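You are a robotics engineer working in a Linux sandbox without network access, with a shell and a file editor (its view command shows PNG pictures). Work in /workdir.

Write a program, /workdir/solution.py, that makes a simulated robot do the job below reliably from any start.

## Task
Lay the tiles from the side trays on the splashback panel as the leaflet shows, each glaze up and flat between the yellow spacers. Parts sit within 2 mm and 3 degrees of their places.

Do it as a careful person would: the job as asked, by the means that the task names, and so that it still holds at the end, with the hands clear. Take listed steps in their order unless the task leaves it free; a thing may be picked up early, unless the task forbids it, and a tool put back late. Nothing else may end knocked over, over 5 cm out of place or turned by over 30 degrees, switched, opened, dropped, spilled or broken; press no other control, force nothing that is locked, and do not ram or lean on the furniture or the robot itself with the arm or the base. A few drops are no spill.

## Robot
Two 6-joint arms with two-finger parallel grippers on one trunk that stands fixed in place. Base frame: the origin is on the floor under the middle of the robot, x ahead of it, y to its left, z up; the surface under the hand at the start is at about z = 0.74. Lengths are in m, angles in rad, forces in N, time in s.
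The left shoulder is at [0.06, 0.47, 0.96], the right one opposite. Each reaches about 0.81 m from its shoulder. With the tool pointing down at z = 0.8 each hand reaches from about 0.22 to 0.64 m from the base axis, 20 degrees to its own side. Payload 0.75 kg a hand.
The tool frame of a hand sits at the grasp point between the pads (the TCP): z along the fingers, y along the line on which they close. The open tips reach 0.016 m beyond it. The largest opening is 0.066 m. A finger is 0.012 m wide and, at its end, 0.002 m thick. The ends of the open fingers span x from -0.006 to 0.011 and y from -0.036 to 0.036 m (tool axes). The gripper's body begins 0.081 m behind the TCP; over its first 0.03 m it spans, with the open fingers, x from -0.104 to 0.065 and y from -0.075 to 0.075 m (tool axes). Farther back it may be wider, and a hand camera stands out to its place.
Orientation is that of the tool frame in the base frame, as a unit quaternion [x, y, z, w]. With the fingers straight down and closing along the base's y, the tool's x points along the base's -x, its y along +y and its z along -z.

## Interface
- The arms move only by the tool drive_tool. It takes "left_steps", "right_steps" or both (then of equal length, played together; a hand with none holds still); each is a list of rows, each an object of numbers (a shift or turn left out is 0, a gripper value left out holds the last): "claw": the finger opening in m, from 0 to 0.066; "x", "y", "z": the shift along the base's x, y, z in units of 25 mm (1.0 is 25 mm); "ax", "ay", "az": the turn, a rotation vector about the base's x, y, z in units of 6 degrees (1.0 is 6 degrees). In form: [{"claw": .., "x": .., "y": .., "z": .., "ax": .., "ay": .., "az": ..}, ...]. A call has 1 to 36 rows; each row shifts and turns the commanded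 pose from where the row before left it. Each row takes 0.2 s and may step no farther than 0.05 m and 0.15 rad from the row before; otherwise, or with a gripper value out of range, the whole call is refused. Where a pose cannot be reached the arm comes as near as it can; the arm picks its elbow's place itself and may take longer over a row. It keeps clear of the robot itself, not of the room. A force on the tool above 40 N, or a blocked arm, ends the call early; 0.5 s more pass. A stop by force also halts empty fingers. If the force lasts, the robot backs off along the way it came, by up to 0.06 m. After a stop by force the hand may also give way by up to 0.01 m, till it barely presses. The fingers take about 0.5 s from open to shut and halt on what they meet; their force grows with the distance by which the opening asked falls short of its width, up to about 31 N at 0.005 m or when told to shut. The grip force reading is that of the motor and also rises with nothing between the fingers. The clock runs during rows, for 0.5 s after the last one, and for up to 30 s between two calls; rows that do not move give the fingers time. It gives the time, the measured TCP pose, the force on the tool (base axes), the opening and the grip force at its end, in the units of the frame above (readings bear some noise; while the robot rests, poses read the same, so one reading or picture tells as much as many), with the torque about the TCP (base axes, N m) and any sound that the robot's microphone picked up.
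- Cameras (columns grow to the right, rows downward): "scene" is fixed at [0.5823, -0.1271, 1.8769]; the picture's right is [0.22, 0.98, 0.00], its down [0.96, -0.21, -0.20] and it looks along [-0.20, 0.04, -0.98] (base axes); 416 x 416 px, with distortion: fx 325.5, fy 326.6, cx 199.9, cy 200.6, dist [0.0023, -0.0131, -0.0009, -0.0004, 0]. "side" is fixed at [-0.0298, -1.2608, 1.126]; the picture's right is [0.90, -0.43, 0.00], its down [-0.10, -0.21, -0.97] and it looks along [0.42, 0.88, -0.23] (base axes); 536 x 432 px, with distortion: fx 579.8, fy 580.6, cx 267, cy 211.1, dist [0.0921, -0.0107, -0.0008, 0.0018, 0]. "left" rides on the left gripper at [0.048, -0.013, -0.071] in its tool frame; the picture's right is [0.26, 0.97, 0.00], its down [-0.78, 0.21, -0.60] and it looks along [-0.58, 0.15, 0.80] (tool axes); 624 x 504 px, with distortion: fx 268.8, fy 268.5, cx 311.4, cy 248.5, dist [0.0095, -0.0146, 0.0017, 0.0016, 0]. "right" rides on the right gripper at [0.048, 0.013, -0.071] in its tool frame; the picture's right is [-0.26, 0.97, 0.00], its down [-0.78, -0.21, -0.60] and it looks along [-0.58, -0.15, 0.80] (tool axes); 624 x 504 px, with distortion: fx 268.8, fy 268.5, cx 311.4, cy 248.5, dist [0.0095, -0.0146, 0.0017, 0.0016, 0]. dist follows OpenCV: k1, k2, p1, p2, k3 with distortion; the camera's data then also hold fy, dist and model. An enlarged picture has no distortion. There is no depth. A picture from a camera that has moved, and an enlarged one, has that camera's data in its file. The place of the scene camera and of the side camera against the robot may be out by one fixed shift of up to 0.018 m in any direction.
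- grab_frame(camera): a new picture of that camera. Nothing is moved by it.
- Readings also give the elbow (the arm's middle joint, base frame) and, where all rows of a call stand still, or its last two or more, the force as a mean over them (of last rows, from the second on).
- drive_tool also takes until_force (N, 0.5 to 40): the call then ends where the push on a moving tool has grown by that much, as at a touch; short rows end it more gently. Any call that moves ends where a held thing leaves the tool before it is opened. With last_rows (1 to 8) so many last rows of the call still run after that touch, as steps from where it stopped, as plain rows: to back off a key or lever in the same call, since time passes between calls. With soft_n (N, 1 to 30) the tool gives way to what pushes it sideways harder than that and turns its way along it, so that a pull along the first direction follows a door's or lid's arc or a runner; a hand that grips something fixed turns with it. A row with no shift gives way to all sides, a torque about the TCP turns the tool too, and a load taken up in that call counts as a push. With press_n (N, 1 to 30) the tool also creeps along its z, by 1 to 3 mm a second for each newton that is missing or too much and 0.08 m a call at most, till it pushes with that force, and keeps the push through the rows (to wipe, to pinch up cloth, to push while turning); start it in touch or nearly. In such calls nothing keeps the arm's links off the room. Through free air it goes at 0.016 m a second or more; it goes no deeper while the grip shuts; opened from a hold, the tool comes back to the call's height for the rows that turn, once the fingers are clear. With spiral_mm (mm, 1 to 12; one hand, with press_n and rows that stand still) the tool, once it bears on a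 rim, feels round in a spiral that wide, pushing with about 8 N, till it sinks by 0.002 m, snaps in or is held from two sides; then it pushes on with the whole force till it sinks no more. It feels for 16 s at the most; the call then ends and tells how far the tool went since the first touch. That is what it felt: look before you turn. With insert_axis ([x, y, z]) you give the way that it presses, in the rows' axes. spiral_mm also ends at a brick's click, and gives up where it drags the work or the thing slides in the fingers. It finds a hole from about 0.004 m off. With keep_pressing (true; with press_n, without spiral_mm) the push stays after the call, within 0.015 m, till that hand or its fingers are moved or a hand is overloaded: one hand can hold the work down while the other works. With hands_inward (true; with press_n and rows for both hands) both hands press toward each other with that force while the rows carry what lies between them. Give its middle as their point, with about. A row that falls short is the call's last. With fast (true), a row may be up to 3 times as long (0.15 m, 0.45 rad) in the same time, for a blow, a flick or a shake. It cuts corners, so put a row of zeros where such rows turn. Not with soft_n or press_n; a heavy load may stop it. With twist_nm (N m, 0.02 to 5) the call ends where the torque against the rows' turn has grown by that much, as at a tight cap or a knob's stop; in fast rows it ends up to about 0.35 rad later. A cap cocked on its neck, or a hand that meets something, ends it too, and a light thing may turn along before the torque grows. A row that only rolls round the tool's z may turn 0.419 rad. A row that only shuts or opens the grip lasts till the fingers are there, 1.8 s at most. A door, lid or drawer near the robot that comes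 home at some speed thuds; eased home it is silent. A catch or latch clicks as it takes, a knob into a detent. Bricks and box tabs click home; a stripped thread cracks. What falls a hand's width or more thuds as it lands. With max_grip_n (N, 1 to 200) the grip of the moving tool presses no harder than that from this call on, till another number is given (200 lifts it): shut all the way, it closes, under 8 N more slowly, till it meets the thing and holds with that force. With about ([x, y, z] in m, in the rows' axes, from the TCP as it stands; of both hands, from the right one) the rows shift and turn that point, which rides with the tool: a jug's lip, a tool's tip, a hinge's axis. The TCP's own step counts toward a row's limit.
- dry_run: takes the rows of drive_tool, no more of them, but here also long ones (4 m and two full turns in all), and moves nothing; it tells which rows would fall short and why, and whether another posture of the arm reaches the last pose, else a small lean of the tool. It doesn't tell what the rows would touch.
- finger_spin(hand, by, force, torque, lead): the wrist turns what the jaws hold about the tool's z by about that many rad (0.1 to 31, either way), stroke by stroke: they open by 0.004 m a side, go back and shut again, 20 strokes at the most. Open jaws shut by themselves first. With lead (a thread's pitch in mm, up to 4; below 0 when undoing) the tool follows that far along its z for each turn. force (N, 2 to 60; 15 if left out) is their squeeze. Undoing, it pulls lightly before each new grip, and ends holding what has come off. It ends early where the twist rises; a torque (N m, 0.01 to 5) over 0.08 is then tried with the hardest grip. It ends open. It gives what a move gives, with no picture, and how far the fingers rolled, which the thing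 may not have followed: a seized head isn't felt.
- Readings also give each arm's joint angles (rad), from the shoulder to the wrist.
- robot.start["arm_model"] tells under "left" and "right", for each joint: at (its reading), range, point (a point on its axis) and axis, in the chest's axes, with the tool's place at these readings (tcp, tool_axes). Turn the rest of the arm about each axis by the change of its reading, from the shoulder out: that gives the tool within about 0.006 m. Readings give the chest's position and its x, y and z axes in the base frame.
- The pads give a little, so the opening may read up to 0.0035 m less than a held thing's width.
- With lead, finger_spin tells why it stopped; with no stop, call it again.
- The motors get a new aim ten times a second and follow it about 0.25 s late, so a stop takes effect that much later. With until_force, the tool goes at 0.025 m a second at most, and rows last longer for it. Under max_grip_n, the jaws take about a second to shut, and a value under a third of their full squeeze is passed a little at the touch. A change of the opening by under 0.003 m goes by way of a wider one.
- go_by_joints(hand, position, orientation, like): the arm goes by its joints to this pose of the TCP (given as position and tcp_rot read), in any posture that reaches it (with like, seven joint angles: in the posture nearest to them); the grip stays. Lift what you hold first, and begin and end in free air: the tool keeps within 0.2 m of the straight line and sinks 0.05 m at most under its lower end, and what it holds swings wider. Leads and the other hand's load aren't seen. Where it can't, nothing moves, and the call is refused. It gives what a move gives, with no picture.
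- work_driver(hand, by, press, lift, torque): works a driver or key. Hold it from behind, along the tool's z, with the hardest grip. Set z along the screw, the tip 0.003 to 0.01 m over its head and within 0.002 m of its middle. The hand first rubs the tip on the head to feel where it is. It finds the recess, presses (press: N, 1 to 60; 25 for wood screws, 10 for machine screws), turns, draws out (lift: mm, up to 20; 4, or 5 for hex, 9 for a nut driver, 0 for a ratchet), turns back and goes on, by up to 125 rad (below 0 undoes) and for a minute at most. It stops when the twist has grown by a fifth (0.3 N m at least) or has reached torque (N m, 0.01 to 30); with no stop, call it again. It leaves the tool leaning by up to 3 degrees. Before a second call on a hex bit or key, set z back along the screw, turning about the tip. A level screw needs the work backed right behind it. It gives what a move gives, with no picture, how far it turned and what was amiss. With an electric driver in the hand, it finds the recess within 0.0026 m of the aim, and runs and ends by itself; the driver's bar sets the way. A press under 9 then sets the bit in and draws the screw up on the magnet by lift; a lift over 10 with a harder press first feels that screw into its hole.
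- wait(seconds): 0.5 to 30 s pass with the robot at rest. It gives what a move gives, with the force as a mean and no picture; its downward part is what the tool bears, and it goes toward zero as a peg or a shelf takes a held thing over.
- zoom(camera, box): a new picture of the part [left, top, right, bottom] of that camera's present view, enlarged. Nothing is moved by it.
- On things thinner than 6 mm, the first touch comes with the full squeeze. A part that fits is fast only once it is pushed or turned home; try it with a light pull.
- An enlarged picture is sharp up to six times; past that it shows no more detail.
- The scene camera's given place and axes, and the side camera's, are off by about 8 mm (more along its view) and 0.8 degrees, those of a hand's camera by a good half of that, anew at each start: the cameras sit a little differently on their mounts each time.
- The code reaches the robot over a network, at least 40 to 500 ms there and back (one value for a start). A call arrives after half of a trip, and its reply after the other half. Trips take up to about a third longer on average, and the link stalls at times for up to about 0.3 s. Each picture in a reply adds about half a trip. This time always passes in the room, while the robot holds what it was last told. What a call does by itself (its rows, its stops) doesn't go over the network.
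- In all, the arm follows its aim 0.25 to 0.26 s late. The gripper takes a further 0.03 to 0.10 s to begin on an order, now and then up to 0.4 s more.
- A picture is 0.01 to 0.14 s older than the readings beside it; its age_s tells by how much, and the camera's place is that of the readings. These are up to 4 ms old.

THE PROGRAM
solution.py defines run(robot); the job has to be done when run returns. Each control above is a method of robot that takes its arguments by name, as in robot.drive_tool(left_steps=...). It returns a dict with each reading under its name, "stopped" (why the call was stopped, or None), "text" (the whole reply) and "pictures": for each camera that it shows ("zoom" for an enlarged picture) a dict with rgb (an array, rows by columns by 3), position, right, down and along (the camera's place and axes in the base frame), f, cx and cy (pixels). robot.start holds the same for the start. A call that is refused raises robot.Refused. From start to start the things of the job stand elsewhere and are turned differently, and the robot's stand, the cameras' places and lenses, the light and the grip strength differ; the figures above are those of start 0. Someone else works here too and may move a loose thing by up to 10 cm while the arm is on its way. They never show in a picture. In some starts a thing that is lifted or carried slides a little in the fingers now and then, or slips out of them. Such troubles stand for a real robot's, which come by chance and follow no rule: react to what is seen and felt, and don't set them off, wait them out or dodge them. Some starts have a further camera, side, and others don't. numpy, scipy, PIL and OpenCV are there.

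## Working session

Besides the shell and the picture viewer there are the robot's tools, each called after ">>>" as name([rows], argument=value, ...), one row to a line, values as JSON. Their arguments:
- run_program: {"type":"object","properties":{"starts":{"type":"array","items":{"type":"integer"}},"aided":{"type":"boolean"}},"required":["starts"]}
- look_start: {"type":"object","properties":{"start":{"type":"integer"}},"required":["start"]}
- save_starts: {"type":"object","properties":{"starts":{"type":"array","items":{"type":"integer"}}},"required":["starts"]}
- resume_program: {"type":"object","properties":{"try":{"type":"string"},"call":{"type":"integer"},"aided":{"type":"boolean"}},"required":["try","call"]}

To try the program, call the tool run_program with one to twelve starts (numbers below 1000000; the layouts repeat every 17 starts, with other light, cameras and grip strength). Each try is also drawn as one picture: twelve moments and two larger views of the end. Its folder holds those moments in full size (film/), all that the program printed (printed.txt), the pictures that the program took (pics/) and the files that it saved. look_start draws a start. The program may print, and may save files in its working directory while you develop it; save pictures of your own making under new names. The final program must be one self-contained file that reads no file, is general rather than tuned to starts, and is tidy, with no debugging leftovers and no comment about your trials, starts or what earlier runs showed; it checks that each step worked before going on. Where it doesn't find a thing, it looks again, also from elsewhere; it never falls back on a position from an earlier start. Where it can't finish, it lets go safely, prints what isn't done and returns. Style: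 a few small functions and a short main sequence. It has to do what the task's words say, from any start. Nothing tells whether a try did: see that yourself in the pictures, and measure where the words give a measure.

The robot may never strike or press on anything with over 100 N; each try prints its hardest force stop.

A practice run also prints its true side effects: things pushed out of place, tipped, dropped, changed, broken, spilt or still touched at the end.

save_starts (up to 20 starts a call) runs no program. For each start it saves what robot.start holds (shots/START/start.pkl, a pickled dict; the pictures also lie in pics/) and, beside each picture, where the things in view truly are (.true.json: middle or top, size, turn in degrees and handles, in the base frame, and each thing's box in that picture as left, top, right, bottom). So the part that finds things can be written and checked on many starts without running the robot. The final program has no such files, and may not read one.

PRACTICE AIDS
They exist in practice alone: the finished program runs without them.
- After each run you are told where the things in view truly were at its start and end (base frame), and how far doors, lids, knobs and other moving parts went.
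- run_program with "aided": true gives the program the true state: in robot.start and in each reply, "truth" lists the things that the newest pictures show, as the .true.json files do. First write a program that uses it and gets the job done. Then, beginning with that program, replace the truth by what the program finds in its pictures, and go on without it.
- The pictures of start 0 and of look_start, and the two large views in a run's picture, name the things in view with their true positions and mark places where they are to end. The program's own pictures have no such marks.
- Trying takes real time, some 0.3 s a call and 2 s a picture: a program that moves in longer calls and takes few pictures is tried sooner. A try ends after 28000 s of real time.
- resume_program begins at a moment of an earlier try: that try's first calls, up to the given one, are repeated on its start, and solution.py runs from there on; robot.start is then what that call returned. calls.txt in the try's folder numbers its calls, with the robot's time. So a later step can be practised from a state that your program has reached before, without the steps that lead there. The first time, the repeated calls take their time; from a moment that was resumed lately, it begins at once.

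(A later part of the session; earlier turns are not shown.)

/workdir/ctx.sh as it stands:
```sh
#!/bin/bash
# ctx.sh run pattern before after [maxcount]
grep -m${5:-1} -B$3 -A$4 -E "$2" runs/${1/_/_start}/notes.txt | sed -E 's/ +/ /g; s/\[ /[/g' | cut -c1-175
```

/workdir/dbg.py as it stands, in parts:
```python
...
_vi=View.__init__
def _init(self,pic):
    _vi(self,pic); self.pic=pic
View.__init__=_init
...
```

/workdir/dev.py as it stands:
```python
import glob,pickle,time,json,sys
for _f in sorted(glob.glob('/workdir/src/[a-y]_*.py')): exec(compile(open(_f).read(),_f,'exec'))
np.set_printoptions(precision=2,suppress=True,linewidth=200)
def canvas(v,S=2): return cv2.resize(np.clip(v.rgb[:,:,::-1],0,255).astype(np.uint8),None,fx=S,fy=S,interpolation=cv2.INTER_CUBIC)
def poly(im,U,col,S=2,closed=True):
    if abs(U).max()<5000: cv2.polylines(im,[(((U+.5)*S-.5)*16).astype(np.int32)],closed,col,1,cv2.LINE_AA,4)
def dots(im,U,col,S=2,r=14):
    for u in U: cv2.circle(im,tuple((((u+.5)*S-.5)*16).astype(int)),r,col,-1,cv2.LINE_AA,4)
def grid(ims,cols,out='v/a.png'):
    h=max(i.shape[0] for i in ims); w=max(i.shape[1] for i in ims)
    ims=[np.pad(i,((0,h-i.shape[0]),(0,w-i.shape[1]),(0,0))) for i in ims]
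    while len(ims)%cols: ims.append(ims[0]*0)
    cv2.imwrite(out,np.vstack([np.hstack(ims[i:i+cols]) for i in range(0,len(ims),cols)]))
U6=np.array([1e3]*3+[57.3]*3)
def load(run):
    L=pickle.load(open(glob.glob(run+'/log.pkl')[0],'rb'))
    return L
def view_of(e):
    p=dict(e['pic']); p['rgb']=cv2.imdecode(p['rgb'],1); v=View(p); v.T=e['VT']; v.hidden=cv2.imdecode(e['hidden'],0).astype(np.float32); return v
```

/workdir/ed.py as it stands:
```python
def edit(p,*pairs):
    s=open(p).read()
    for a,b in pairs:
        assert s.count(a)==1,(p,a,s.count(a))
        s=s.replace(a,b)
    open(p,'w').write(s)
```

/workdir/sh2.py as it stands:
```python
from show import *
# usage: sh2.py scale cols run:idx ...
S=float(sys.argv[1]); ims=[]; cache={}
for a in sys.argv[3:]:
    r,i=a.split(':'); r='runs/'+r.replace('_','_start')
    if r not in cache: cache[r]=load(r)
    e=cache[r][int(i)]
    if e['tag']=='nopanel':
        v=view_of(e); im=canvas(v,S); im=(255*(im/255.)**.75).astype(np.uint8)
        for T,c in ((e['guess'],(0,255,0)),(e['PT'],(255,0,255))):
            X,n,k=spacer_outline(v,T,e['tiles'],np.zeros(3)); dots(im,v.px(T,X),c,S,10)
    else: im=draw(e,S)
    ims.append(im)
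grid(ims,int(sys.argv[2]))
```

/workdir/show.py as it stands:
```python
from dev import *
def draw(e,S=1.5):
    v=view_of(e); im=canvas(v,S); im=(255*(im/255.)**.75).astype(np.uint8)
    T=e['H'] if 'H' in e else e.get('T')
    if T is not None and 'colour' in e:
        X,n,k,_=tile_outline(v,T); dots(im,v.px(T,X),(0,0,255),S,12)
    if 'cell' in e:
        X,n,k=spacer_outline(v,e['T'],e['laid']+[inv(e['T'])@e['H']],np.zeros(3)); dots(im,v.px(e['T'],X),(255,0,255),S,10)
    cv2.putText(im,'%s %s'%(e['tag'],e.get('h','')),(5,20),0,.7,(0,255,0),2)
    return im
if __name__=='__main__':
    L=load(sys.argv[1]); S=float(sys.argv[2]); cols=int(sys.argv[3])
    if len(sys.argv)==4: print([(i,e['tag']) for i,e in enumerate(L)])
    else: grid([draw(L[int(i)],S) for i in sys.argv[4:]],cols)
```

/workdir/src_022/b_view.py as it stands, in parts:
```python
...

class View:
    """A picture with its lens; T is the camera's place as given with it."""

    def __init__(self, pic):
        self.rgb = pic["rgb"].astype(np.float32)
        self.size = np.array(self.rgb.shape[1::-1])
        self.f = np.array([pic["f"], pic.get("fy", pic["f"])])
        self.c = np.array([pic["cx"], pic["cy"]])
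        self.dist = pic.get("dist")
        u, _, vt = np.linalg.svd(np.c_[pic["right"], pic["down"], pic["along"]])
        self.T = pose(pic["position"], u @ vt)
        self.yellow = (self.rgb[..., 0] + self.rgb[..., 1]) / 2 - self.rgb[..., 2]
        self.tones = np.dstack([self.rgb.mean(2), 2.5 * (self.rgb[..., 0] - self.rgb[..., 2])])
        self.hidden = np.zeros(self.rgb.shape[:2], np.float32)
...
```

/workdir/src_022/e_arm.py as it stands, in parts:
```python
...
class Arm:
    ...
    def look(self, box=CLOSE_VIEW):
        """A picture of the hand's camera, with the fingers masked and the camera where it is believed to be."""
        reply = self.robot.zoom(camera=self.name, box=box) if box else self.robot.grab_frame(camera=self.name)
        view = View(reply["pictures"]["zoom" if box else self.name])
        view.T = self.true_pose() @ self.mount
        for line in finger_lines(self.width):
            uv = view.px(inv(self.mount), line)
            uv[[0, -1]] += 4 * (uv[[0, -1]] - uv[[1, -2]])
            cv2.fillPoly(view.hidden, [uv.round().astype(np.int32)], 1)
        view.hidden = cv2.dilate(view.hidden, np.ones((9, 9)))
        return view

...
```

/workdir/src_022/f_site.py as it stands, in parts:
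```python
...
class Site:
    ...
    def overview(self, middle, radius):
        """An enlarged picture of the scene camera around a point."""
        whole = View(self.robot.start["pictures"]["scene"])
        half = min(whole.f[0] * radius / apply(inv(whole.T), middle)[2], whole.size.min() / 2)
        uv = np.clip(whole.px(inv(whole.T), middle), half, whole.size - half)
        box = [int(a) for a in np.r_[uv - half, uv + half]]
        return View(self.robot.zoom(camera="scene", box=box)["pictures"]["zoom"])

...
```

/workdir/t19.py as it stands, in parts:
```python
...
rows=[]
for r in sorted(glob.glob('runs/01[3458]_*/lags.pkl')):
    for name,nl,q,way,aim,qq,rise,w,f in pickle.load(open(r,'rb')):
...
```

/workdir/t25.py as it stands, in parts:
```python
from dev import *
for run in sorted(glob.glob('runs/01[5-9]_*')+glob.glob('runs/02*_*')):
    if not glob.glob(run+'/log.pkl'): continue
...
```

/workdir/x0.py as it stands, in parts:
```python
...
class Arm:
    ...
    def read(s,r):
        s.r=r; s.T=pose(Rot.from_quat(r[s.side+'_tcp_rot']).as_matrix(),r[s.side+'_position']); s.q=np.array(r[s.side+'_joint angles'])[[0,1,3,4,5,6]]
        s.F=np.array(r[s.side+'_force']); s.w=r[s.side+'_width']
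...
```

View /workdir/v/a.png

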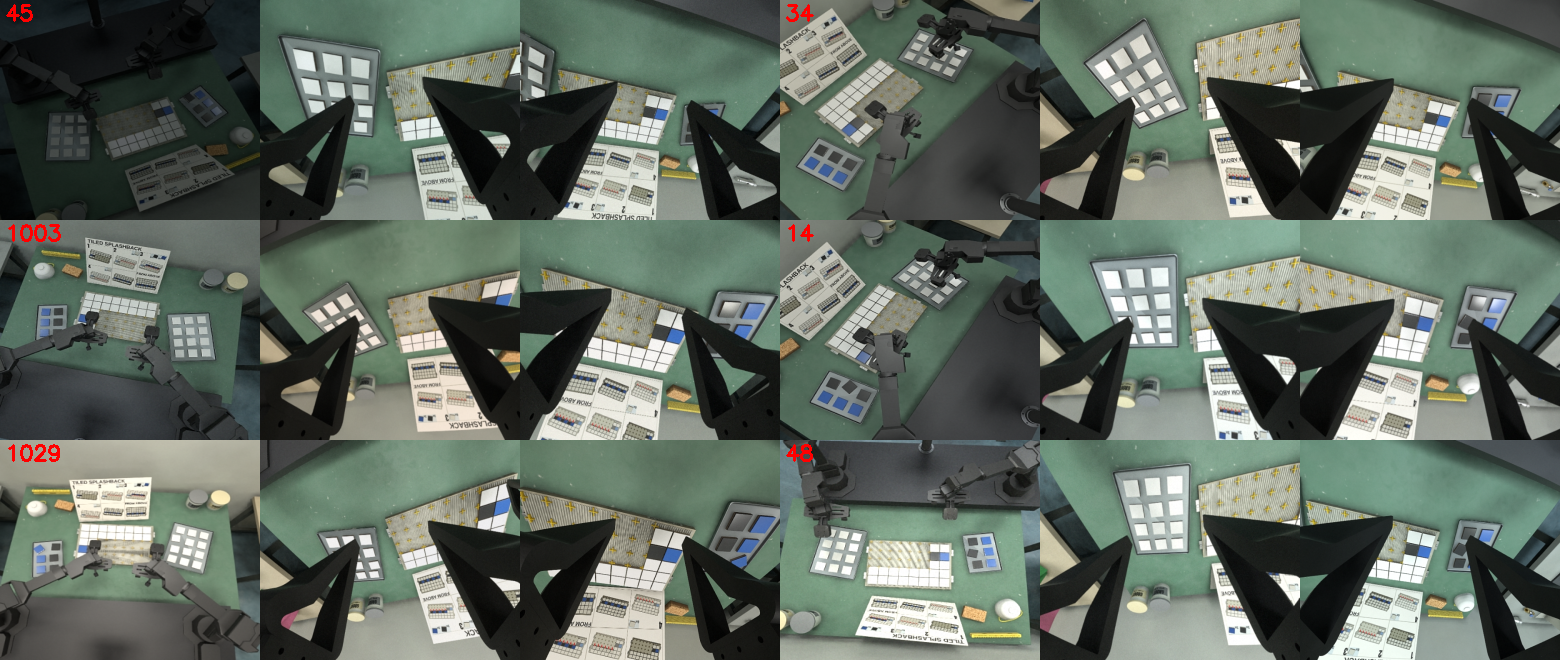

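```bash
cd /workdir; cat > t27.py <<'E'
from dev import *
import collections
D=collections.defaultdict(list)
for r in sorted(glob.glob('runs/02[01]_*'))[::2]+['runs/020_start22']:
    for e in load(r)[::2]:
        im=cv2.imdecode(e['pic']['rgb'],1)[::3,::3].mean(2); D[e['tag']].append(np.percentile(im,[50,90]))
for k,v in D.items(): v=np.array(v); print(k,len(v),np.percentile(v[:,0],[0,5,50,100]),np.percentile(v[:,1],[0,5,25,50,100]))
for f in sorted(glob.glob('runs/022_start45/pics/*zoom.png')): print(np.percentile(cv2.imread(f).mean(2),[50,90]))
E
python3 t27.py; grep -n -E "MOVE|TROUBLE|survey|examine|on panel|FORCE" runs/022_start47/notes.txt | sed -E 's/ +/ /g; s/\[ /[/g' | cut -c1-130 | awk '/\(1, 2\)/{f=1} f' | head -40
```

```text
survey 70 [ 93.    98.82 114.33 135.33] [146.33 172.63 185.75 195.83 249.67]
pick 294 [ 33.    62.55  90.5  140.  ] [ 73.67 103.33 130.83 149.   220.67]
held 191 [ 53.33  75.33 100.   143.67] [ 80.67 121.17 139.   154.   243.67]
lay 285 [ 34.67  59.13  76.33 111.  ] [ 99.   141.13 169.33 194.   246.33]
laid 138 [ 40.    60.47  85.17 135.5 ] [125.   172.95 200.33 211.33 250.33]
spot 90 [ 57.33  83.15 102.5  140.67] [ 92.33 133.28 156.83 176.33 244.67]
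examine 14 [ 87.67  91.78 109.5  132.33] [159.67 161.34 183.   201.   252.33]
nopanel 4 [56.67 57.57 62.83 88.67] [201.67 203.02 208.42 212.5  230.67]
end 9 [ 99.33 102.93 121.67 136.67] [190.67 191.47 195.   217.   252.67]
[29.33 69.67]
[30.   76.67]
[28.   65.67]
[29.33 70.33]
[30.33 66.67]
139:MOVE (1, 2) black left stage [480.5 301.7 -6. ] lean 18 back 1 t 454.1
144:TROUBLE stopped in row 8 (left hand): the held thing left the tool; the commanded pose is now the measured one 469.9
145:survey 9 bla*0.454,0.234(0.42 0.58 0.89) unshown []
146:MOVE (1, 2) black left stage [453.5 234.2 78.01] lean 18 back 1 t 477.5
147: examine 0.98 [10.54 1.71 0.62 -1.33 -22.93 1.7 ]
148: on panel [57.87 472.24 -16.38 14.51 -20.23 78.5 ]
149:MOVE (1, 2) black left stage [454.02 244.86 78.59] lean 18 back 1 t 486.0
151:TROUBLE a tile is not where it was 490.2
152:survey 9 bla*0.453,0.235(0.41 0.56 0.89) unshown []
153:MOVE (1, 2) black left stage [453.07 235.2 -12. ] lean 18 back 14 t 498.3
154: examine 0.91 [-1.39 2.78 2.36 16.28 1.91 1.63]
155: on panel [56.12 465.59 -14.64 16.42 0.18 -10.37]
156:MOVE (1, 2) black left stage [452.29 238.21 -10.28] lean 18 back 1 t 506.4
159:FORCE STOP stopped in row 8 (left hand): the force on the tool passed its limit at 40 N (the readings are from after the stop)
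163:TROUBLE the fingers did not get down beside a tile 541.8
164:survey 9 bla*0.453,0.235(0.42 0.56 0.89) unshown []
165:MOVE (1, 2) black left stage [453.07 235.2 78.01] lean 18 back 1 t 549.2
166: examine 0.46 [8.98 -5.88 1.49 -0.63 -13.14 0.31]
167:TROUBLE a stray tile was not made out 557.9
168:survey 9 bla*0.453,0.235(0.41 0.56 0.89) unshown []
169:MOVE (1, 2) black left stage [453.07 235.2 -12. ] lean 18 back 14 t 566.4
170: examine 0.88 [13.12 6.12 3.29 15.29 2.09 -0.31]
171: on panel [71.02 465.8 -13.71 15.45 0.47 -12.33]
172:MOVE (1, 2) black left stage [467.18 238.45 -12.24] lean 18 back 1 t 574.7
176:FORCE STOP stopped in row 7 (left hand): the force on the tool passed its limit at 44 N (the readings are from after the stop)
179:TROUBLE the fingers did not get down beside a tile 610.0
180:survey 9 bla*0.454,0.234(0.41 0.58 0.88) unshown []
181:MOVE (1, 2) black left stage [410. 309.2 -6. ] lean 18 back 1 t 617.4
186:MOVE (1, 2) black right direct [338.57 0. 0. ] lean 18 back 1 t 642.6
198:MOVE (1, 1) blue left stage [419. 379.7 -6. ] lean 14 back 2 t 675.9
203:MOVE (1, 1) blue right direct [338.57 0. 0. ] lean 18 back 1 t 708.0
215:MOVE (1, 0) black left stage [453.5 234.2 78.01] lean 18 back 1 t 741.2
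216: examine 0.56 [9.4 -2.92 0.93 0.57 -11.54 0.78]
217:TROUBLE a stray tile was not made out 755.0
218:survey 7 bla*0.453,0.235(0.41 0.56 0.88) unshown []
219:MOVE (1, 0) black left stage [453.07 235.2 -12. ] lean 18 back 14 t 763.4
220: examine 0.91 [3.88 2.65 2.34 15.84 1.63 0.53]
221: on panel [61.25 464.35 -14.66 15.95 -0.04 -11.48]
222:MOVE (1, 0) black left stage [457.42 236.99 -11.39] lean 8 back 3 t 771.3
225:FORCE STOP stopped in row 8 (left hand): the force on the tool passed its limit at 43 N (the readings are from after the stop)
```

```bash
cd /workdir; python3 - <<'E'
from ed import edit
edit('src/b_view.py',
('''class View:
    """A picture with its lens; T is the camera's place as given with it."""

    def __init__(self, pic):
        self.rgb = pic["rgb"].astype(np.float32)
''','''def gain_of(robot, camera):
    """The factor that brings the pictures of a dark camera up to the usual brightness."""
    return max(1.0, 150 / float(np.percentile(robot.start["pictures"][camera]["rgb"].mean(2), 90) + 1))


class View:
    """A picture with its lens; T is the camera's place as given with it."""

    def __init__(self, pic, gain=1.0):
        self.rgb = pic["rgb"].astype(np.float32) * gain
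'''))
edit('src/e_arm.py',('''        view = View(reply["pictures"]["zoom" if box else self.name])''','''        view = View(reply["pictures"]["zoom" if box else self.name], gain_of(self.robot, self.name))'''))
edit('src/f_site.py',('''        return View(self.robot.zoom(camera="scene", box=box)["pictures"]["zoom"])''','''        return View(self.robot.zoom(camera="scene", box=box)["pictures"]["zoom"], gain_of(self.robot, "scene"))'''))
edit('dbg.py',('''def _init(self,pic):
    _vi(self,pic); self.pic=pic''','''def _init(self,pic,gain=1.0):
    _vi(self,pic,gain); self.pic=pic if gain==1 else dict(pic,rgb=np.clip(self.rgb,0,255).astype(np.uint8))'''))
E
python3 ix.py runs/022_start47 examine spot pick | python3 -c "
import sys; L=eval(sys.stdin.read()); print([x for x in L if 70<x[0]<150])"; sed -n '146,163p;169,179p' runs/022_start47/notes.txt | sed -E 's/ +/ /g; s/\[ /[/g' | cut -c1-150
```

```text
[(71, 'spot'), (72, 'pick'), (73, 'pick'), (75, 'spot'), (76, 'pick'), (77, 'pick'), (83, 'spot'), (84, 'pick'), (85, 'pick'), (94, 'examine'), (96, 'spot'), (97, 'pick'), (98, 'pick'), (103, 'examine'), (104, 'spot'), (108, 'examine'), (109, 'spot'), (110, 'pick'), (111, 'pick'), (112, 'pick'), (113, 'pick'), (117, 'examine'), (121, 'examine'), (122, 'spot'), (123, 'pick'), (124, 'pick'), (125, 'pick'), (126, 'pick'), (130, 'spot'), (131, 'pick'), (132, 'pick'), (134, 'spot'), (135, 'pick'), (136, 'pick'), (142, 'spot'), (143, 'pick'), (144, 'pick'), (146, 'spot'), (147, 'pick'), (148, 'pick')]
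MOVE (1, 2) black left stage [453.5 234.2 78.01] lean 18 back 1 t 477.5
 examine 0.98 [10.54 1.71 0.62 -1.33 -22.93 1.7 ]
 on panel [57.87 472.24 -16.38 14.51 -20.23 78.5 ]
MOVE (1, 2) black left stage [454.02 244.86 78.59] lean 18 back 1 t 486.0
 spot 0.65 [-0.82 -1.29 5.75 2.22 2.41 -0.3 ] 1.20
TROUBLE a tile is not where it was 490.2
survey 9 bla*0.453,0.235(0.41 0.56 0.89) unshown []
MOVE (1, 2) black left stage [453.07 235.2 -12. ] lean 18 back 14 t 498.3
 examine 0.91 [-1.39 2.78 2.36 16.28 1.91 1.63]
 on panel [56.12 465.59 -14.64 16.42 0.18 -10.37]
MOVE (1, 2) black left stage [452.29 238.21 -10.28] lean 18 back 1 t 506.4
 spot 0.97 [1.32 0.06 0.93 1.4 0.09 0.58] 0.68
 pick 0.99 [0.25 -0.93 -0.16 -1.04 -0.35 -0.38] black [28. 36. 30.] [60. 53. 40.] [47. 48. 44.] [-4.6, 4.3, 8.8]
FORCE STOP stopped in row 8 (left hand): the force on the tool passed its limit at 40 N (the readings are from after the stop); the commanded pose is 
 pick 1.00 [-0.63 0.18 0.32 -0.45 -0.18 -0.15] black [32. 39. 32.] [66. 58. 45.] [50. 50. 47.] [-18.6, 8.7, 24.5]
 pick 1.00 [-0.31 -0.09 0.21 -0.15 0.03 -0.08] black [31. 38. 31.] [65. 56. 44.] [48. 48. 46.] [-21.6, 10.9, 27.0]
 pick 1.00 [-0.04 0.07 0.15 -0.27 0.05 0.02] black [30. 37. 31.] [64. 56. 43.] [47. 48. 45.] [-17.8, 7.7, 25.2]
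TROUBLE the fingers did not get down beside a tile 541.8
MOVE (1, 2) black left stage [453.07 235.2 -12. ] lean 18 back 14 t 566.4
 examine 0.88 [13.12 6.12 3.29 15.29 2.09 -0.31]
 on panel [71.02 465.8 -13.71 15.45 0.47 -12.33]
MOVE (1, 2) black left stage [467.18 238.45 -12.24] lean 18 back 1 t 574.7
 spot 0.92 [-3.53 -1.88 1.16 1.52 0.76 1.72] 0.95
 pick 1.00 [-0.03 -1.78 0.53 -1.22 -0.51 -0.49] black [22. 28. 23.] [51. 44. 34.] [40. 40. 37.] [-4.1, 3.7, 4.6]
 pick 0.99 [-0.36 0.05 0.75 -0.68 -0.26 -0.11] black [29. 37. 30.] [65. 56. 43.] [49. 50. 47.] [-16.0, 6.8, 33.5]
FORCE STOP stopped in row 7 (left hand): the force on the tool passed its limit at 44 N (the readings are from after the stop); the commanded pose is 
 pick 1.00 [-0.19 -0.23 0.2 -0.36 -0.06 -0.13] black [27. 34. 28.] [59. 51. 39.] [43. 44. 42.] [-15.6, 10.5, 20.3]
 pick 1.00 [0.07 -0.07 0.24 -0.3 -0.03 0.01] black [30. 37. 31.] [63. 55. 43.] [49. 49. 47.] [-15.0, 12.0, 18.6]
TROUBLE the fingers did not get down beside a tile 610.0
```

```bash
cd /workdir; python3 sh2.py 0.85 3 022_47:103 022_47:108 022_47:109 022_47:110 022_47:112 022_47:117
```

```text
(no output)
```

View /workdir/v/a.png

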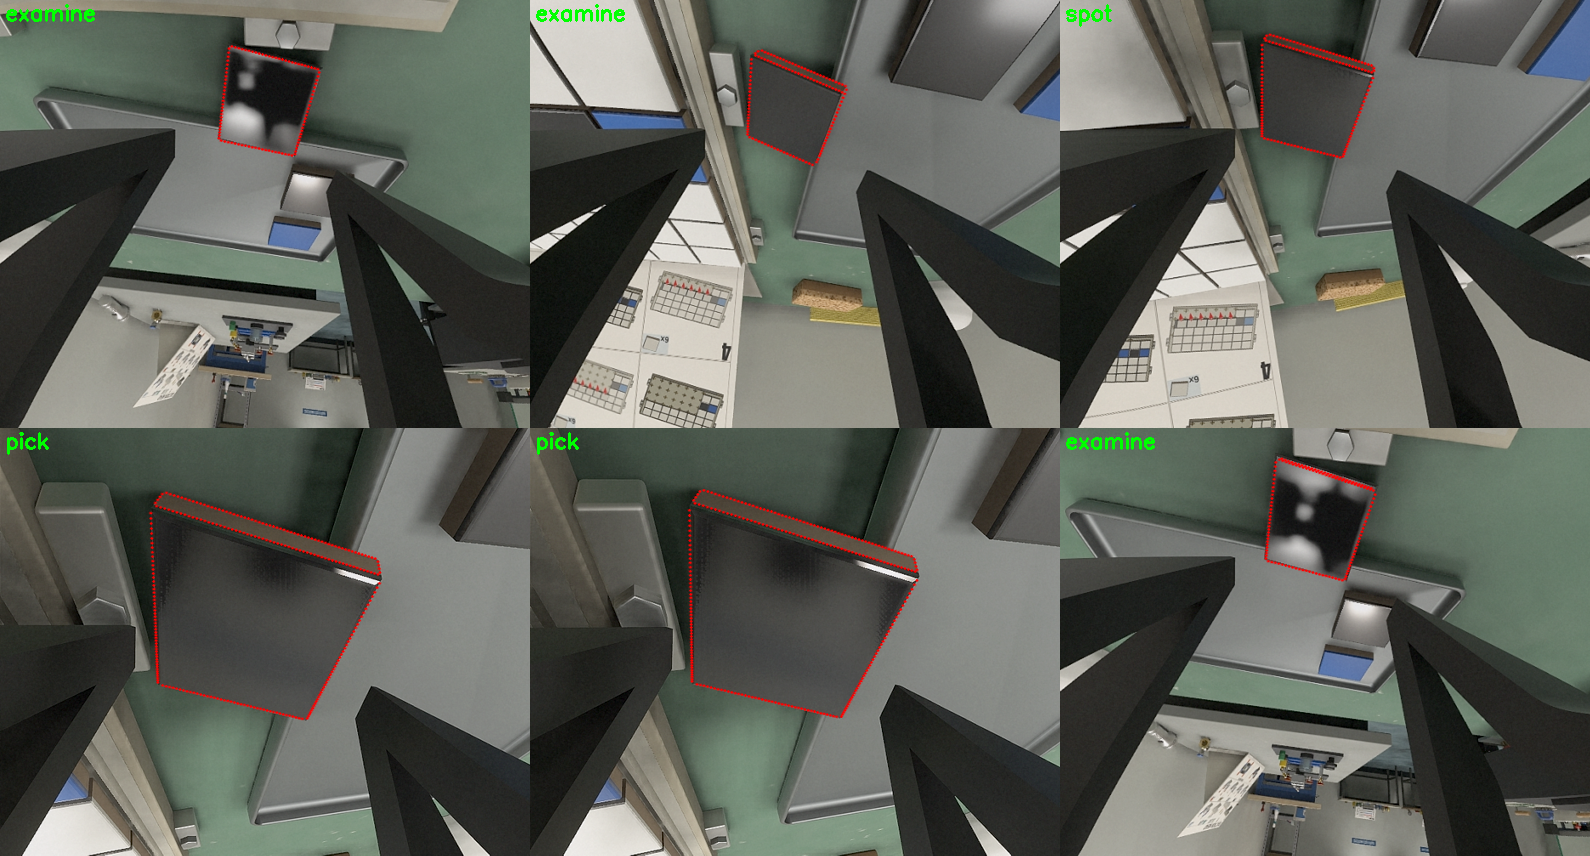

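```bash
cd /workdir; cat > t28.py <<'E'
from dev import *
import collections
D=collections.defaultdict(list)
for r in sorted(glob.glob('runs/02*_*')):
    if not glob.glob(r+'/lags.pkl'): continue
    for name,lead,q,way,aim,qq,rise,width,F in pickle.load(open(r+'/lags.pkl','rb')):
        k='air' if lead else 'held' if width<.05 else 'open'
        D[k].append((F[2],r[5:].replace('start','')))
for k,v in D.items():
    z=np.array([a for a,_ in v]); print(k,len(z),np.percentile(z,[0,1,50,95,99,99.9,100]),collections.Counter(r for a,r in v if a>10).most_common(14))
E
python3 t28.py; ./ctx.sh 022_44 "no black" 0 3; grep survey runs/022_start44/notes.txt | cut -c1-400 | head -1;  ./ctx.sh 022_47 "no white" 1 3; ./ctx.sh 022_43 "cannot be laid" 7 0;  ./ctx.sh 022_46 "cannot be laid" 6 0; ./ctx.sh 022_47 "spacers were" 4 0
```

```text
air 2435 [0.4 2.1 4.5 5.8 6.2 6.6 7. ] []
open 2274 [ 0.9   3.    4.7  21.63 28.73 33.28 34.  ] [('022_47', 144), ('021_29', 6), ('021_27', 4), ('021_40', 4)]
held 1612 [ 0.5   2.3   4.2   7.6   9.   11.21 16.1 ] [('022_36', 2), ('021_30', 1), ('021_37', 1), ('021_40', 1), ('022_43', 1)]
TROUBLE no black tile can be brought to its place 719.6
survey 6 unshown []
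 close [387. -414.] 6
 close [463.5 -484.5] 8
survey 17 whi(0.67 2.15 1.01) whi(0.64 2.28 1.01) whi(0.62 2.24 1.02) blu(0.61 1.11 2.44) whi(0.59 2.11 1.01) bla(0.58 0.65 1.05) whi(0.57 2.10 1.01) whi(0.57 1.94 1.02) whi(0.56 2.20 1.01) whi(0.56 2.16 1.01) blu(0.55 1.97 1.23) whi(0.55 2.11 1.01) blu(0.54 1.29 1.91) whi(0.53 2.12 1.01) whi(0.50 2.14 1.01) whi(0.50 2.15 1.01) whi(0.50 2.18 1.01) unshown []
 laid 0.98 0.99 panel 0.88 [1. 0.76 173. ] [-0.27 -0.44 0.06 0. -0.17 0.15] white
TROUBLE no white tile can be brought to its place 1203.3
survey 2 whi*0.392,-0.367(0.70 2.12 0.89) bla*0.454,0.234(0.41 0.58 0.88) unshown []
MOVE (0, 0) white right direct [391.5 -367.3 -72.01] lean 18 back 1 t 1211.1
 examine 1.00 [1.87 -0.01 -0.3 0.8 0.28 -1.16]
MOVE (2, 2) white right direct [613.04 -510.14 -13.89] lean 22 back 0 t 299.9
 spot 1.00 [0.22 -0.5 0.16 -0.19 -0.17 -0.09] 0.17
 pick 1.00 [-0.5 0.59 -0.41 0.16 -0.44 0.16] white [84. 85. 75.] [63. 55. 43.] [159. 161. 147.] [-0.4, -0.3, 4.7]
 pick 1.00 [-0.14 0.12 0.04 -0.02 -0.01 0.03] white [79. 78. 70.] [60. 53. 40.] [149. 151. 138.] [-0.9, -0.2, 3.9]
 held 1.00 0.00 [0.23 0.02 0.36 -0.04 -0.04 -0.26] depth 6.0 0.0468
 held 0.81 0.81 [-4.86 0.03 4.46 -0.05 -2.25 -0.06] depth 10.5 0.0468
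 lay z 28.0 roll 0 panel 0.91 [0.99 0.83 166. ] [-5.41 -5.22 1.07 -0.35 -2.52 -0.51] aside 5.65 above 2.3 [-7.0, -5.9, 3.0] 1.140
TROUBLE a tile cannot be laid as it is held 319.8
 held 0.96 0.00 [-0.01 -0.04 -0.02 -0. -0.05 0.02] depth 4.9 0.0469
 lay z 28.0 roll 0 panel 0.96 [1. 0.91 201. ] [2.81 -1.98 -6.09 -0.71 0.76 -0.66] aside 3.09 above -5.5 [-9.7, -13.3, 5.1] 1.189
 held 0.85 0.92 [-0.03 -0.03 -0.01 -0. -0.05 0.02] depth 4.9 0.0469
 lay z 12.0 roll 0 panel 0.99 [0.99 1. 193. ] [1.71 0.55 1.25 0.56 -0.16 0.03] aside 1.72 above 1.6 [-2.1, -1.2, 3.8] 1.189
 held 0.61 0.61 [-0.99 -0.02 4.39 0.13 -12.8 -0.03] depth 9.5 0.0469
 lay z 3.1 roll 0 panel 1.00 [1. 1. 100.] [-1.92 0.01 4.1 0.02 -12.66 0.05] aside 2.53 above 9.4 [-9.2, -11.2, 5.6] 1.207
TROUBLE a tile cannot be laid as it is held 88.0
 lay z 12.0 roll 0 panel 0.84 [0.4 0.3 94. ] [-1.2 0.27 -1.08 -0.11 0.29 -0.18] aside 1.27 above -0.9 [-1.1, -0.3, 4.0] 1.110
 held 1.00 0.00 [-0.03 0.02 0. -0.01 0.02 -0.01] depth 5.4 0.0468
 lay z 3.6 roll 0 panel 0.85 [0.65 0.69 103. ] [0.3 0.42 0.19 0.1 0.01 -0.28] aside 0.53 above 0.2 [1.5, -2.0, 4.2] 1.124
panel 0.60 [0.53 13. ]
TROUBLE the spacers were not seen 431.4
```

```bash
cd /workdir && ls && cat mk.sh final.sh && wc -l src/* && cat src/a_base.py src/b_view.py src/c_panel.py
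```

```text
__pycache__
a.py
col.pkl
col2.pkl
ctx.sh
dbg.py
dev.py
e1.py
e2.py
e3.py
e3lib.py
e4.py
e5.py
ed.py
ends.py
final.sh
fing.py
geo.py
held.pkl
ix.py
m.py
mk.sh
mont.py
mounts.pkl
old_tiles.py
pics
runs
sab.py
sab2.py
sab3.py
sh2.py
shots
show.py
solution.py
src
src_013
src_015
src_017
src_022
start0
t1.py
t10.py
t11.py
t12.py
t13.py
t14.py
t15.py
t16.py
t17.py
t18.py
t19.py
t2.py
t20.py
t21.py
t22.py
t22b.py
t22c.py
t23.py
t23b.py
t24.py
t25.py
t26.py
t27.py
t28.py
t3.py
t4.py
t5.py
t6.py
t7.py
t8.py
t9.py
t9b.py
t_fing.py
t_fit.py
t_geo.py
t_geo2.py
t_panel.py
t_pitch.py
t_prof.py
t_tiles.py
t_z.py
tr.py
v
x0.py
x1.py
#!/bin/bash
cd /workdir; cat src/[a-y]_*.py dbg.py $@ > solution.py; python3 -m py_compile solution.py
#!/bin/bash
cd /workdir; cat src/[a-y]_*.py | grep -v '#DBG$' | sed 's/^#REL//' > ${1:-solution.py}; python3 -m py_compile ${1:-solution.py}
   65 src/a_base.py
  123 src/b_view.py
  144 src/c_panel.py
  164 src/d_tiles.py
  268 src/e_arm.py
  142 src/f_site.py
  120 src/g_plan.py
  363 src/h_job.py
 1389 total
"""Lays the tiles of the two side trays on the splashback panel, row by row as the leaflet shows."""
import contextlib
import itertools

import cv2
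import numpy as np
from scipy.spatial.transform import Rotation

MM = 0.001
DEG = np.pi / 180
TABLE_Z, TRAY_Z, BED_Z = 0.740, 0.744, 0.761
HALF, THICK, BEVEL, GLAZE = 24 * MM, 10 * MM, 1 * MM, 3 * MM
PITCH = 51.5 * MM
# A spacer's bar: half length, half width, half width of its ridge, height of shoulder and ridge.
BAR = np.array([10, 1.22, 0.35, 2.8, 5.0]) * MM
TIP_Z = 16 * MM
SPACERS = np.array([[i * PITCH, j * PITCH, 0] for i in range(4) for j in range(7)])


# ---------------------------------------------------------------- poses

def rot(v):
    return cv2.Rodrigues(np.asarray(v, float))[0]


def rvec(R):
    return Rotation.from_matrix(R).as_rotvec()


def pose(p=(0, 0, 0), R=np.eye(3)):
    T = np.eye(4)
    T[:3, :3], T[:3, 3] = R, p
    return T


def flat(x, y, z, yaw=0.0):
    return pose((x, y, z), rot([0, 0, yaw]))


def inv(T):
    return pose(-T[:3, :3].T @ T[:3, 3], T[:3, :3].T)


def apply(T, X):
    return np.asarray(X) @ T[:3, :3].T + T[:3, 3]


def twist(T):
    return np.r_[T[:3, 3], rvec(T[:3, :3])]


def untwist(v):
    return pose(v[:3], rot(v[3:]))


def raised(T, dz):
    return pose((0, 0, dz)) @ T


def yaw_of(T):
    return np.arctan2(T[1, 0] - T[0, 1], T[0, 0] + T[1, 1])


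def norm(v):
    return np.linalg.norm(v, axis=-1)


# ---------------------------------------------------------------- pictures

def gain_of(robot, camera):
    """The factor that brings the pictures of a dark camera up to the usual brightness."""
    return max(1.0, 150 / float(np.percentile(robot.start["pictures"][camera]["rgb"].mean(2), 90) + 1))


class View:
    """A picture with its lens; T is the camera's place as given with it."""

    def __init__(self, pic, gain=1.0):
        self.rgb = pic["rgb"].astype(np.float32) * gain
        self.size = np.array(self.rgb.shape[1::-1])
        self.f = np.array([pic["f"], pic.get("fy", pic["f"])])
        self.c = np.array([pic["cx"], pic["cy"]])
        self.dist = pic.get("dist")
        u, _, vt = np.linalg.svd(np.c_[pic["right"], pic["down"], pic["along"]])
        self.T = pose(pic["position"], u @ vt)
        self.yellow = (self.rgb[..., 0] + self.rgb[..., 1]) / 2 - self.rgb[..., 2]
        self.tones = np.dstack([self.rgb.mean(2), 2.5 * (self.rgb[..., 0] - self.rgb[..., 2])])
        self.hidden = np.zeros(self.rgb.shape[:2], np.float32)
        self.spacer_mask = cv2.dilate(self.yellow_mask().astype(np.float32), np.ones((7, 7)))

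    def px(self, T, X):
        """Pixels of the points X of a thing whose pose in the camera's frame is T."""
        C = apply(T, X)
        p = C[..., :2] / np.maximum(C[..., 2:], 2 * MM)
        if self.dist is not None:
            k1, k2, p1, p2, k3 = self.dist
            x, y = np.clip(p[..., 0], -2, 2), np.clip(p[..., 1], -2, 2)
            r = np.minimum(x * x + y * y, 2.5)
            p = p * (1 + r * (k1 + r * (k2 + r * k3)))[..., None] + np.stack(
                [2 * p1 * x * y + p2 * (r + 2 * x * x), p1 * (r + 2 * y * y) + 2 * p2 * x * y], -1)
        return p * self.f + self.c

    def on_plane(self, T, uv, z):
        """Where the rays of these pixels meet the level z of a thing at T."""
        C = inv(T)
        ray = np.c_[(uv - self.c) / self.f, np.ones(len(uv))] @ C[:3, :3].T
        return C[:3, 3] + ray * ((z - C[2, 3]) / np.minimum(ray[:, 2], -0.02))[:, None]

    def sees(self, uv, margin=3):
        inside = ((uv > margin) & (uv < self.size - 1 - margin)).all(-1)
        return inside & (sample(self.hidden, uv) < 0.01)

    def yellow_mask(self):
        grey = np.percentile(self.yellow, 30)
        red, green = self.rgb[..., 0], self.rgb[..., 1]
        return (self.yellow - grey > 25 + 0.22 * green) & (red > 0.85 * green) & (red < 1.5 * green)


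def sample(img, uv):
    """The picture's values at pixels uv of any shape."""
    pts = np.clip(uv, -1e4, 1e4).reshape(-1, 2).astype(np.float32)
    count = len(pts)
    pts = np.pad(pts, ((0, 1024 - count % 1024), (0, 0))).reshape(-1, 1024, 2)
    out = cv2.remap(img, pts, None, cv2.INTER_LINEAR, borderMode=cv2.BORDER_REPLICATE)
    return out.reshape((-1,) + img.shape[2:])[:count].reshape(uv.shape[:-1] + img.shape[2:])


def depth_inside(poly, uv):
    """How far the pixels lie inside a convex polygon (below 0 outside)."""
    d = np.roll(poly, -1, 0) - poly
    n = np.c_[-d[:, 1], d[:, 0]] / np.maximum(norm(d), 1e-9)[:, None]
    return ((uv[:, None] - poly) * n).sum(-1).min(1)


def hull_of(uv):
    return cv2.convexHull(uv.astype(np.float32), returnPoints=False)[:, 0]


def edge_points(view, T, segments, spacing):
    """Points along 3D segments, their segment numbers, and the picture's normals there."""
    segments = np.asarray(segments).reshape(-1, 2, 3)
    ends = view.px(T, segments)
    d = ends[:, 1] - ends[:, 0]
    count = np.minimum(norm(d) // spacing, 60).astype(int)
    k = np.repeat(np.arange(len(segments)), count)
    t = (np.arange(len(k)) - np.repeat(np.cumsum(count) - count, count) + 0.7) / (count[k] + 0.4)
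    X = segments[k, 0] + t[:, None] * (segments[k, 1] - segments[k, 0])
    return X, k, np.c_[d[k, 1], -d[k, 0]] / np.maximum(norm(d[k]), 1e-9)[:, None]


def slopes(img, uv, n, reach, along=1.5):
    """Offsets along the normals, and the picture's slope at each of them."""
    s = np.arange(-reach - 1.5, reach + 1.6, 0.5)
    pts = uv[:, None] + s[:, None] * n[:, None]
    side = along * np.c_[-n[:, 1], n[:, 0]][:, None]
    profile = (sample(img, pts) + sample(img, pts + side) + sample(img, pts - side)) / 3
    return s[2:-2], profile[:, 4:] - profile[:, :-4]


def peaks(s, strength):
    """Offset and height of the best peak in each row, with a preference for the nearer."""
    mid = strength[:, 1:-1]
    top = (mid >= strength[:, :-2]) & (mid > strength[:, 2:])
    i = (mid * top * (1 - 0.5 * (s[1:-1] / s[-1]) ** 2)).argmax(1)
    row = np.arange(len(i))
    a, b, c = (strength[row, i + k] for k in range(3))
    shift = 0.25 * (a - c) / np.minimum(a - 2 * b + c, -1e-6)
    return s[i + 1] + np.clip(shift, -0.25, 0.25), b * top[row, i]


def jacobian(view, T, X, n):
    """How the points X move along the picture's normals n as their thing shifts and turns."""
    uv = view.px(T, X)
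    return np.stack([((view.px(T @ untwist(e), X) - uv) * n).sum(1) / 1e-5 for e in np.eye(6) * 1e-5], 1)


def align(view, T, X, n, goal, weight, scale, prior, sigma):
    """Shifts the pose till the points X fall on their goals, measured along n; returns pose and misses."""
    for _ in range(5):
        miss, J = ((goal - view.px(T, X)) * n).sum(1), jacobian(view, T, X, n)
        w = weight / (1 + (miss / scale) ** 2) ** 2 / (2 * np.maximum(scale, 1.0)) ** 2
        H = (J.T * w) @ J + np.diag(1 / sigma ** 2)
        T = T @ untwist(np.linalg.solve(H, J.T @ (w * miss) + twist(inv(T) @ prior) / sigma ** 2))
    return T, ((goal - view.px(T, X)) * n).sum(1)


def spread(shift, turn):
    return np.r_[np.ones(3) * shift * MM, np.ones(3) * turn * DEG]


# ---------------------------------------------------------------- the panel

def cell_pose(cell):
    """A laid tile's place in the panel's frame; rows count from the near edge, columns from the right."""
    return pose(((cell[0] + 0.5) * PITCH, (cell[1] + 0.5) * PITCH, 0))


def spacer_bars():
    length, width, ridge, shoulder, height = BAR
    bar = np.array([[a * length, b * w, z] for w, z in ((width, 0), (width, shoulder), (ridge, height))
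                    for a in (-1, 1) for b in (-1, 1)])
    return bar, bar[:, [1, 0, 2]]


def behind_tiles(T, X, tiles, margin=0.8 * MM):
    """Which of the points X a tile hides from the camera; T and the tiles' poses share a frame."""
    hidden = np.zeros(len(X), bool)
    low, high = np.array([-HALF, -HALF, 0]) - margin, np.array([HALF, HALF, THICK]) + margin
    for tile in tiles:
        P, eye = apply(inv(tile), X), inv(T @ tile)[:3, 3]
        d = eye - P
        d[abs(d) < 1e-9] = 1e-9
        a, b = (low - P) / d, (high - P) / d
        enter, leave = np.minimum(a, b).max(1), np.maximum(a, b).min(1)
        hidden |= (leave > np.maximum(enter, 0)) & (enter < 1)
    return hidden


def spacer_outline(view, T, tiles, origin):
    """Visible points on the spacers' outlines, with normals and spacer numbers."""
    parts = [(np.zeros((0, 3)), np.zeros((0, 2)), np.zeros(0, int))]
    centres = view.px(T, SPACERS - origin)
    near = (apply(T, SPACERS - origin)[:, 2] > 0.025) & (abs(centres - view.size / 2) < view.size / 2 + 30).all(1)
    for number in np.flatnonzero(near):
        bars = [bar + SPACERS[number] - origin for bar in spacer_bars()]
        uvs = [view.px(T, bar) for bar in bars]
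        hulls = [hull_of(uv) for uv in uvs]
        for a, b in ((0, 1), (1, 0)):
            pairs = [(i, j) for i, j in zip(hulls[a], np.roll(hulls[a], -1)) if max(i, j) > 3]
            X, _, n = edge_points(view, T, bars[a][np.array(pairs)], 3.0)
            keep = depth_inside(uvs[b][hulls[b]], view.px(T, X)) < -2.5
            parts.append((X[keep], n[keep], np.full(keep.sum(), number)))
    X, n, number = (np.concatenate(part) for part in zip(*parts))
    keep = view.sees(view.px(T, X)) & ~behind_tiles(T, X, [pose(-origin) @ tile for tile in tiles])
    return X[keep], n[keep], number[keep]


def spacer_marks(view, T, tiles, origin, reach):
    """Points on the spacers' outlines with their normals, the edges found for them, weights and spacer numbers."""
    X, n, number = spacer_outline(view, T, tiles, origin)
    uv = view.px(T, X)
    s, slope = slopes(view.yellow, uv, n, reach, 1.0)
    offset, height = peaks(s, -slope)
    return X, n, uv + offset[:, None] * n, np.clip((height - 12) / 25, 0, 1), number


def joint_marks(view, T, laid, tiles, origin, reach):
    """The same for the edges of the nearest laid tiles, which weigh less for the play that tiles have."""
    marks = []
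    for tile in sorted(laid, key=lambda tile: norm(tile[:3, 3] - origin - [0.02, 0, 0]))[:8]:
        others = [inv(tile) @ other for other in tiles if 0 < norm(other[:3, 3] - tile[:3, 3]) < 0.15]
        edges = tile_edges(view, T @ pose(-origin) @ tile, others, reach)
        if edges is not None:
            X, n, (offset, strength) = apply(tile, edges[0]) - origin, edges[1], peaks(*edges[2:])
            marks.append((X, n, view.px(T, X) + offset[:, None] * n, strength ** 2 / 4, np.full(len(X), -1)))
    return marks


def fit_panel(view, T, laid, others, origin):
    """Refines the panel's pose in the camera's frame; returns it and the share of edges that were found."""
    T = prior = T @ pose(origin)
    tiles = list(laid) + list(others)
    for reach in (18, 9, 4, 2.5, 2):
        marks = [spacer_marks(view, T, tiles, origin, reach)]
        if reach < 9 or len(marks[0][0]) < 20:
            marks += joint_marks(view, T, laid, tiles, origin, min(reach + 3, 9))
        X, n, goal, weight, number = (np.concatenate(part) for part in zip(*marks))
        scale = np.where(number < 0, 2.5, max(reach / 2.5, 0.7))
        T, miss = align(view, T, X, n, goal, weight, scale, prior, spread(10, 1.2))
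    spacers = ((abs(miss) < 1.2) & (weight > 0.2))[number >= 0]
    joints = ((abs(miss) < 3) & (weight > 0.02))[number < 0]
    shares = [found.mean() for found, least in ((spacers, 20), (joints, 60)) if len(found) > least]
    view.shares = np.array(shares + [(number >= 0).sum()])  #DBG
    return T @ pose(-origin), np.mean(shares or 0)


def yellow_blobs(view, T):
    """Middles of the spacer-sized yellow patches, in the frame of a level thing at T."""
    mask = cv2.morphologyEx(view.yellow_mask().astype(np.uint8), cv2.MORPH_CLOSE, np.ones((3, 3)))
    _, _, stats, middles = cv2.connectedComponentsWithStats(mask)
    X = view.on_plane(T, middles[1:], 3 * MM)
    extent = stats[1:, 2:4].max(1) * apply(T, X)[:, 2] / view.f[0]
    keep = (extent > 2.5 * MM) & (extent < 40 * MM) & (stats[1:, 4] >= 4)
    return X[keep], middles[1:][keep]


def find_panel(view):
    """The panel's pose in the base frame, from the spacers in a picture of the scene camera; or None."""
    blobs = yellow_blobs(view, inv(view.T) @ pose((0, 0, BED_Z)))[0] @ [1, 1j, 0]
    steps = (blobs[:, None] - blobs).ravel()
    steps = steps[abs(abs(steps) - PITCH) < 5 * MM]
    if len(steps) < 20:
        return None
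    grid = SPACERS @ [1, 1j, 0]
    turned = grid * np.exp(1j * np.angle((steps ** 4).sum()) / 4)
    origins = (blobs[:, None] - turned).ravel()
    gaps = abs(origins[:, None, None] + turned[:, None] - blobs)
    best = gaps[np.minimum(gaps.min(2), 12 * MM).sum(1).argmin()]
    found = best.min(1) < 8 * MM
    rows, columns = found.reshape(4, 7).sum(1), found.reshape(4, 7).sum(0)
    if found.sum() < 16 or min(rows[0], rows[-1]) < 2 or min(columns[0], columns[-1]) < 1:
        return None
    a, b = grid[found], blobs[best.argmin(1)[found]]
    yaw = np.angle(((b - b.mean()) * np.conj(a - a.mean())).sum())
    origin = b.mean() - a.mean() * np.exp(1j * yaw)
    return flat(origin.real, origin.imag, BED_Z, yaw)


def pair_spacers(view, T, uv, tops):
    """Refines the pose by pairing each yellow patch with the nearest spacer."""
    prior = T
    for gate in np.array([22, 16, 10, 7]) * MM:
        gaps = norm(view.on_plane(T, uv, 3 * MM)[:, None] - tops)
        keep = gaps.min(1) < gate
        X, n = np.repeat(tops[gaps.argmin(1)[keep]], 2, 0), np.tile(np.eye(2), (keep.sum(), 1))
        scale = 0.4 * gate * view.f[0] / norm(T[:3, 3])
        T, _ = align(view, T, X, n, np.repeat(uv[keep], 2, 0), 40.0, scale, prior, spread(10, 3))
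    return T


def match_spacers(view, T, tiles, origin, limit):
    """Coarse pose of the panel, up to limit from T: the one that leaves fewest spacers and yellow patches unpaired."""
    uv, tops, tries = yellow_blobs(view, T)[1], SPACERS + [0, 0, 3 * MM], [(np.inf, T)]
    steps = np.arange(-(limit // 0.015), limit // 0.015 + 1) * 0.015
    for x, y in itertools.product(steps, repeat=2) if len(uv) else ():
        P = pair_spacers(view, T @ pose(origin + [x, y, 0]), uv, tops - origin) @ pose(-origin)
        gaps = np.minimum(norm(view.on_plane(P, uv, 3 * MM)[:, None] - tops), 10 * MM)
        shown = view.sees(view.px(P, tops), 8) & ~behind_tiles(P, tops + [0, 0, 2 * MM], tiles, 0)
        moved = norm(apply(P, origin) - apply(T, origin))
        if moved < 1.3 * limit:
            tries.append((gaps.min(1).sum() + (gaps.min(0) - 4 * MM)[shown].clip(0).sum() + 0.1 * moved, P))
    return min(tries, key=lambda t: t[0])[1]
```

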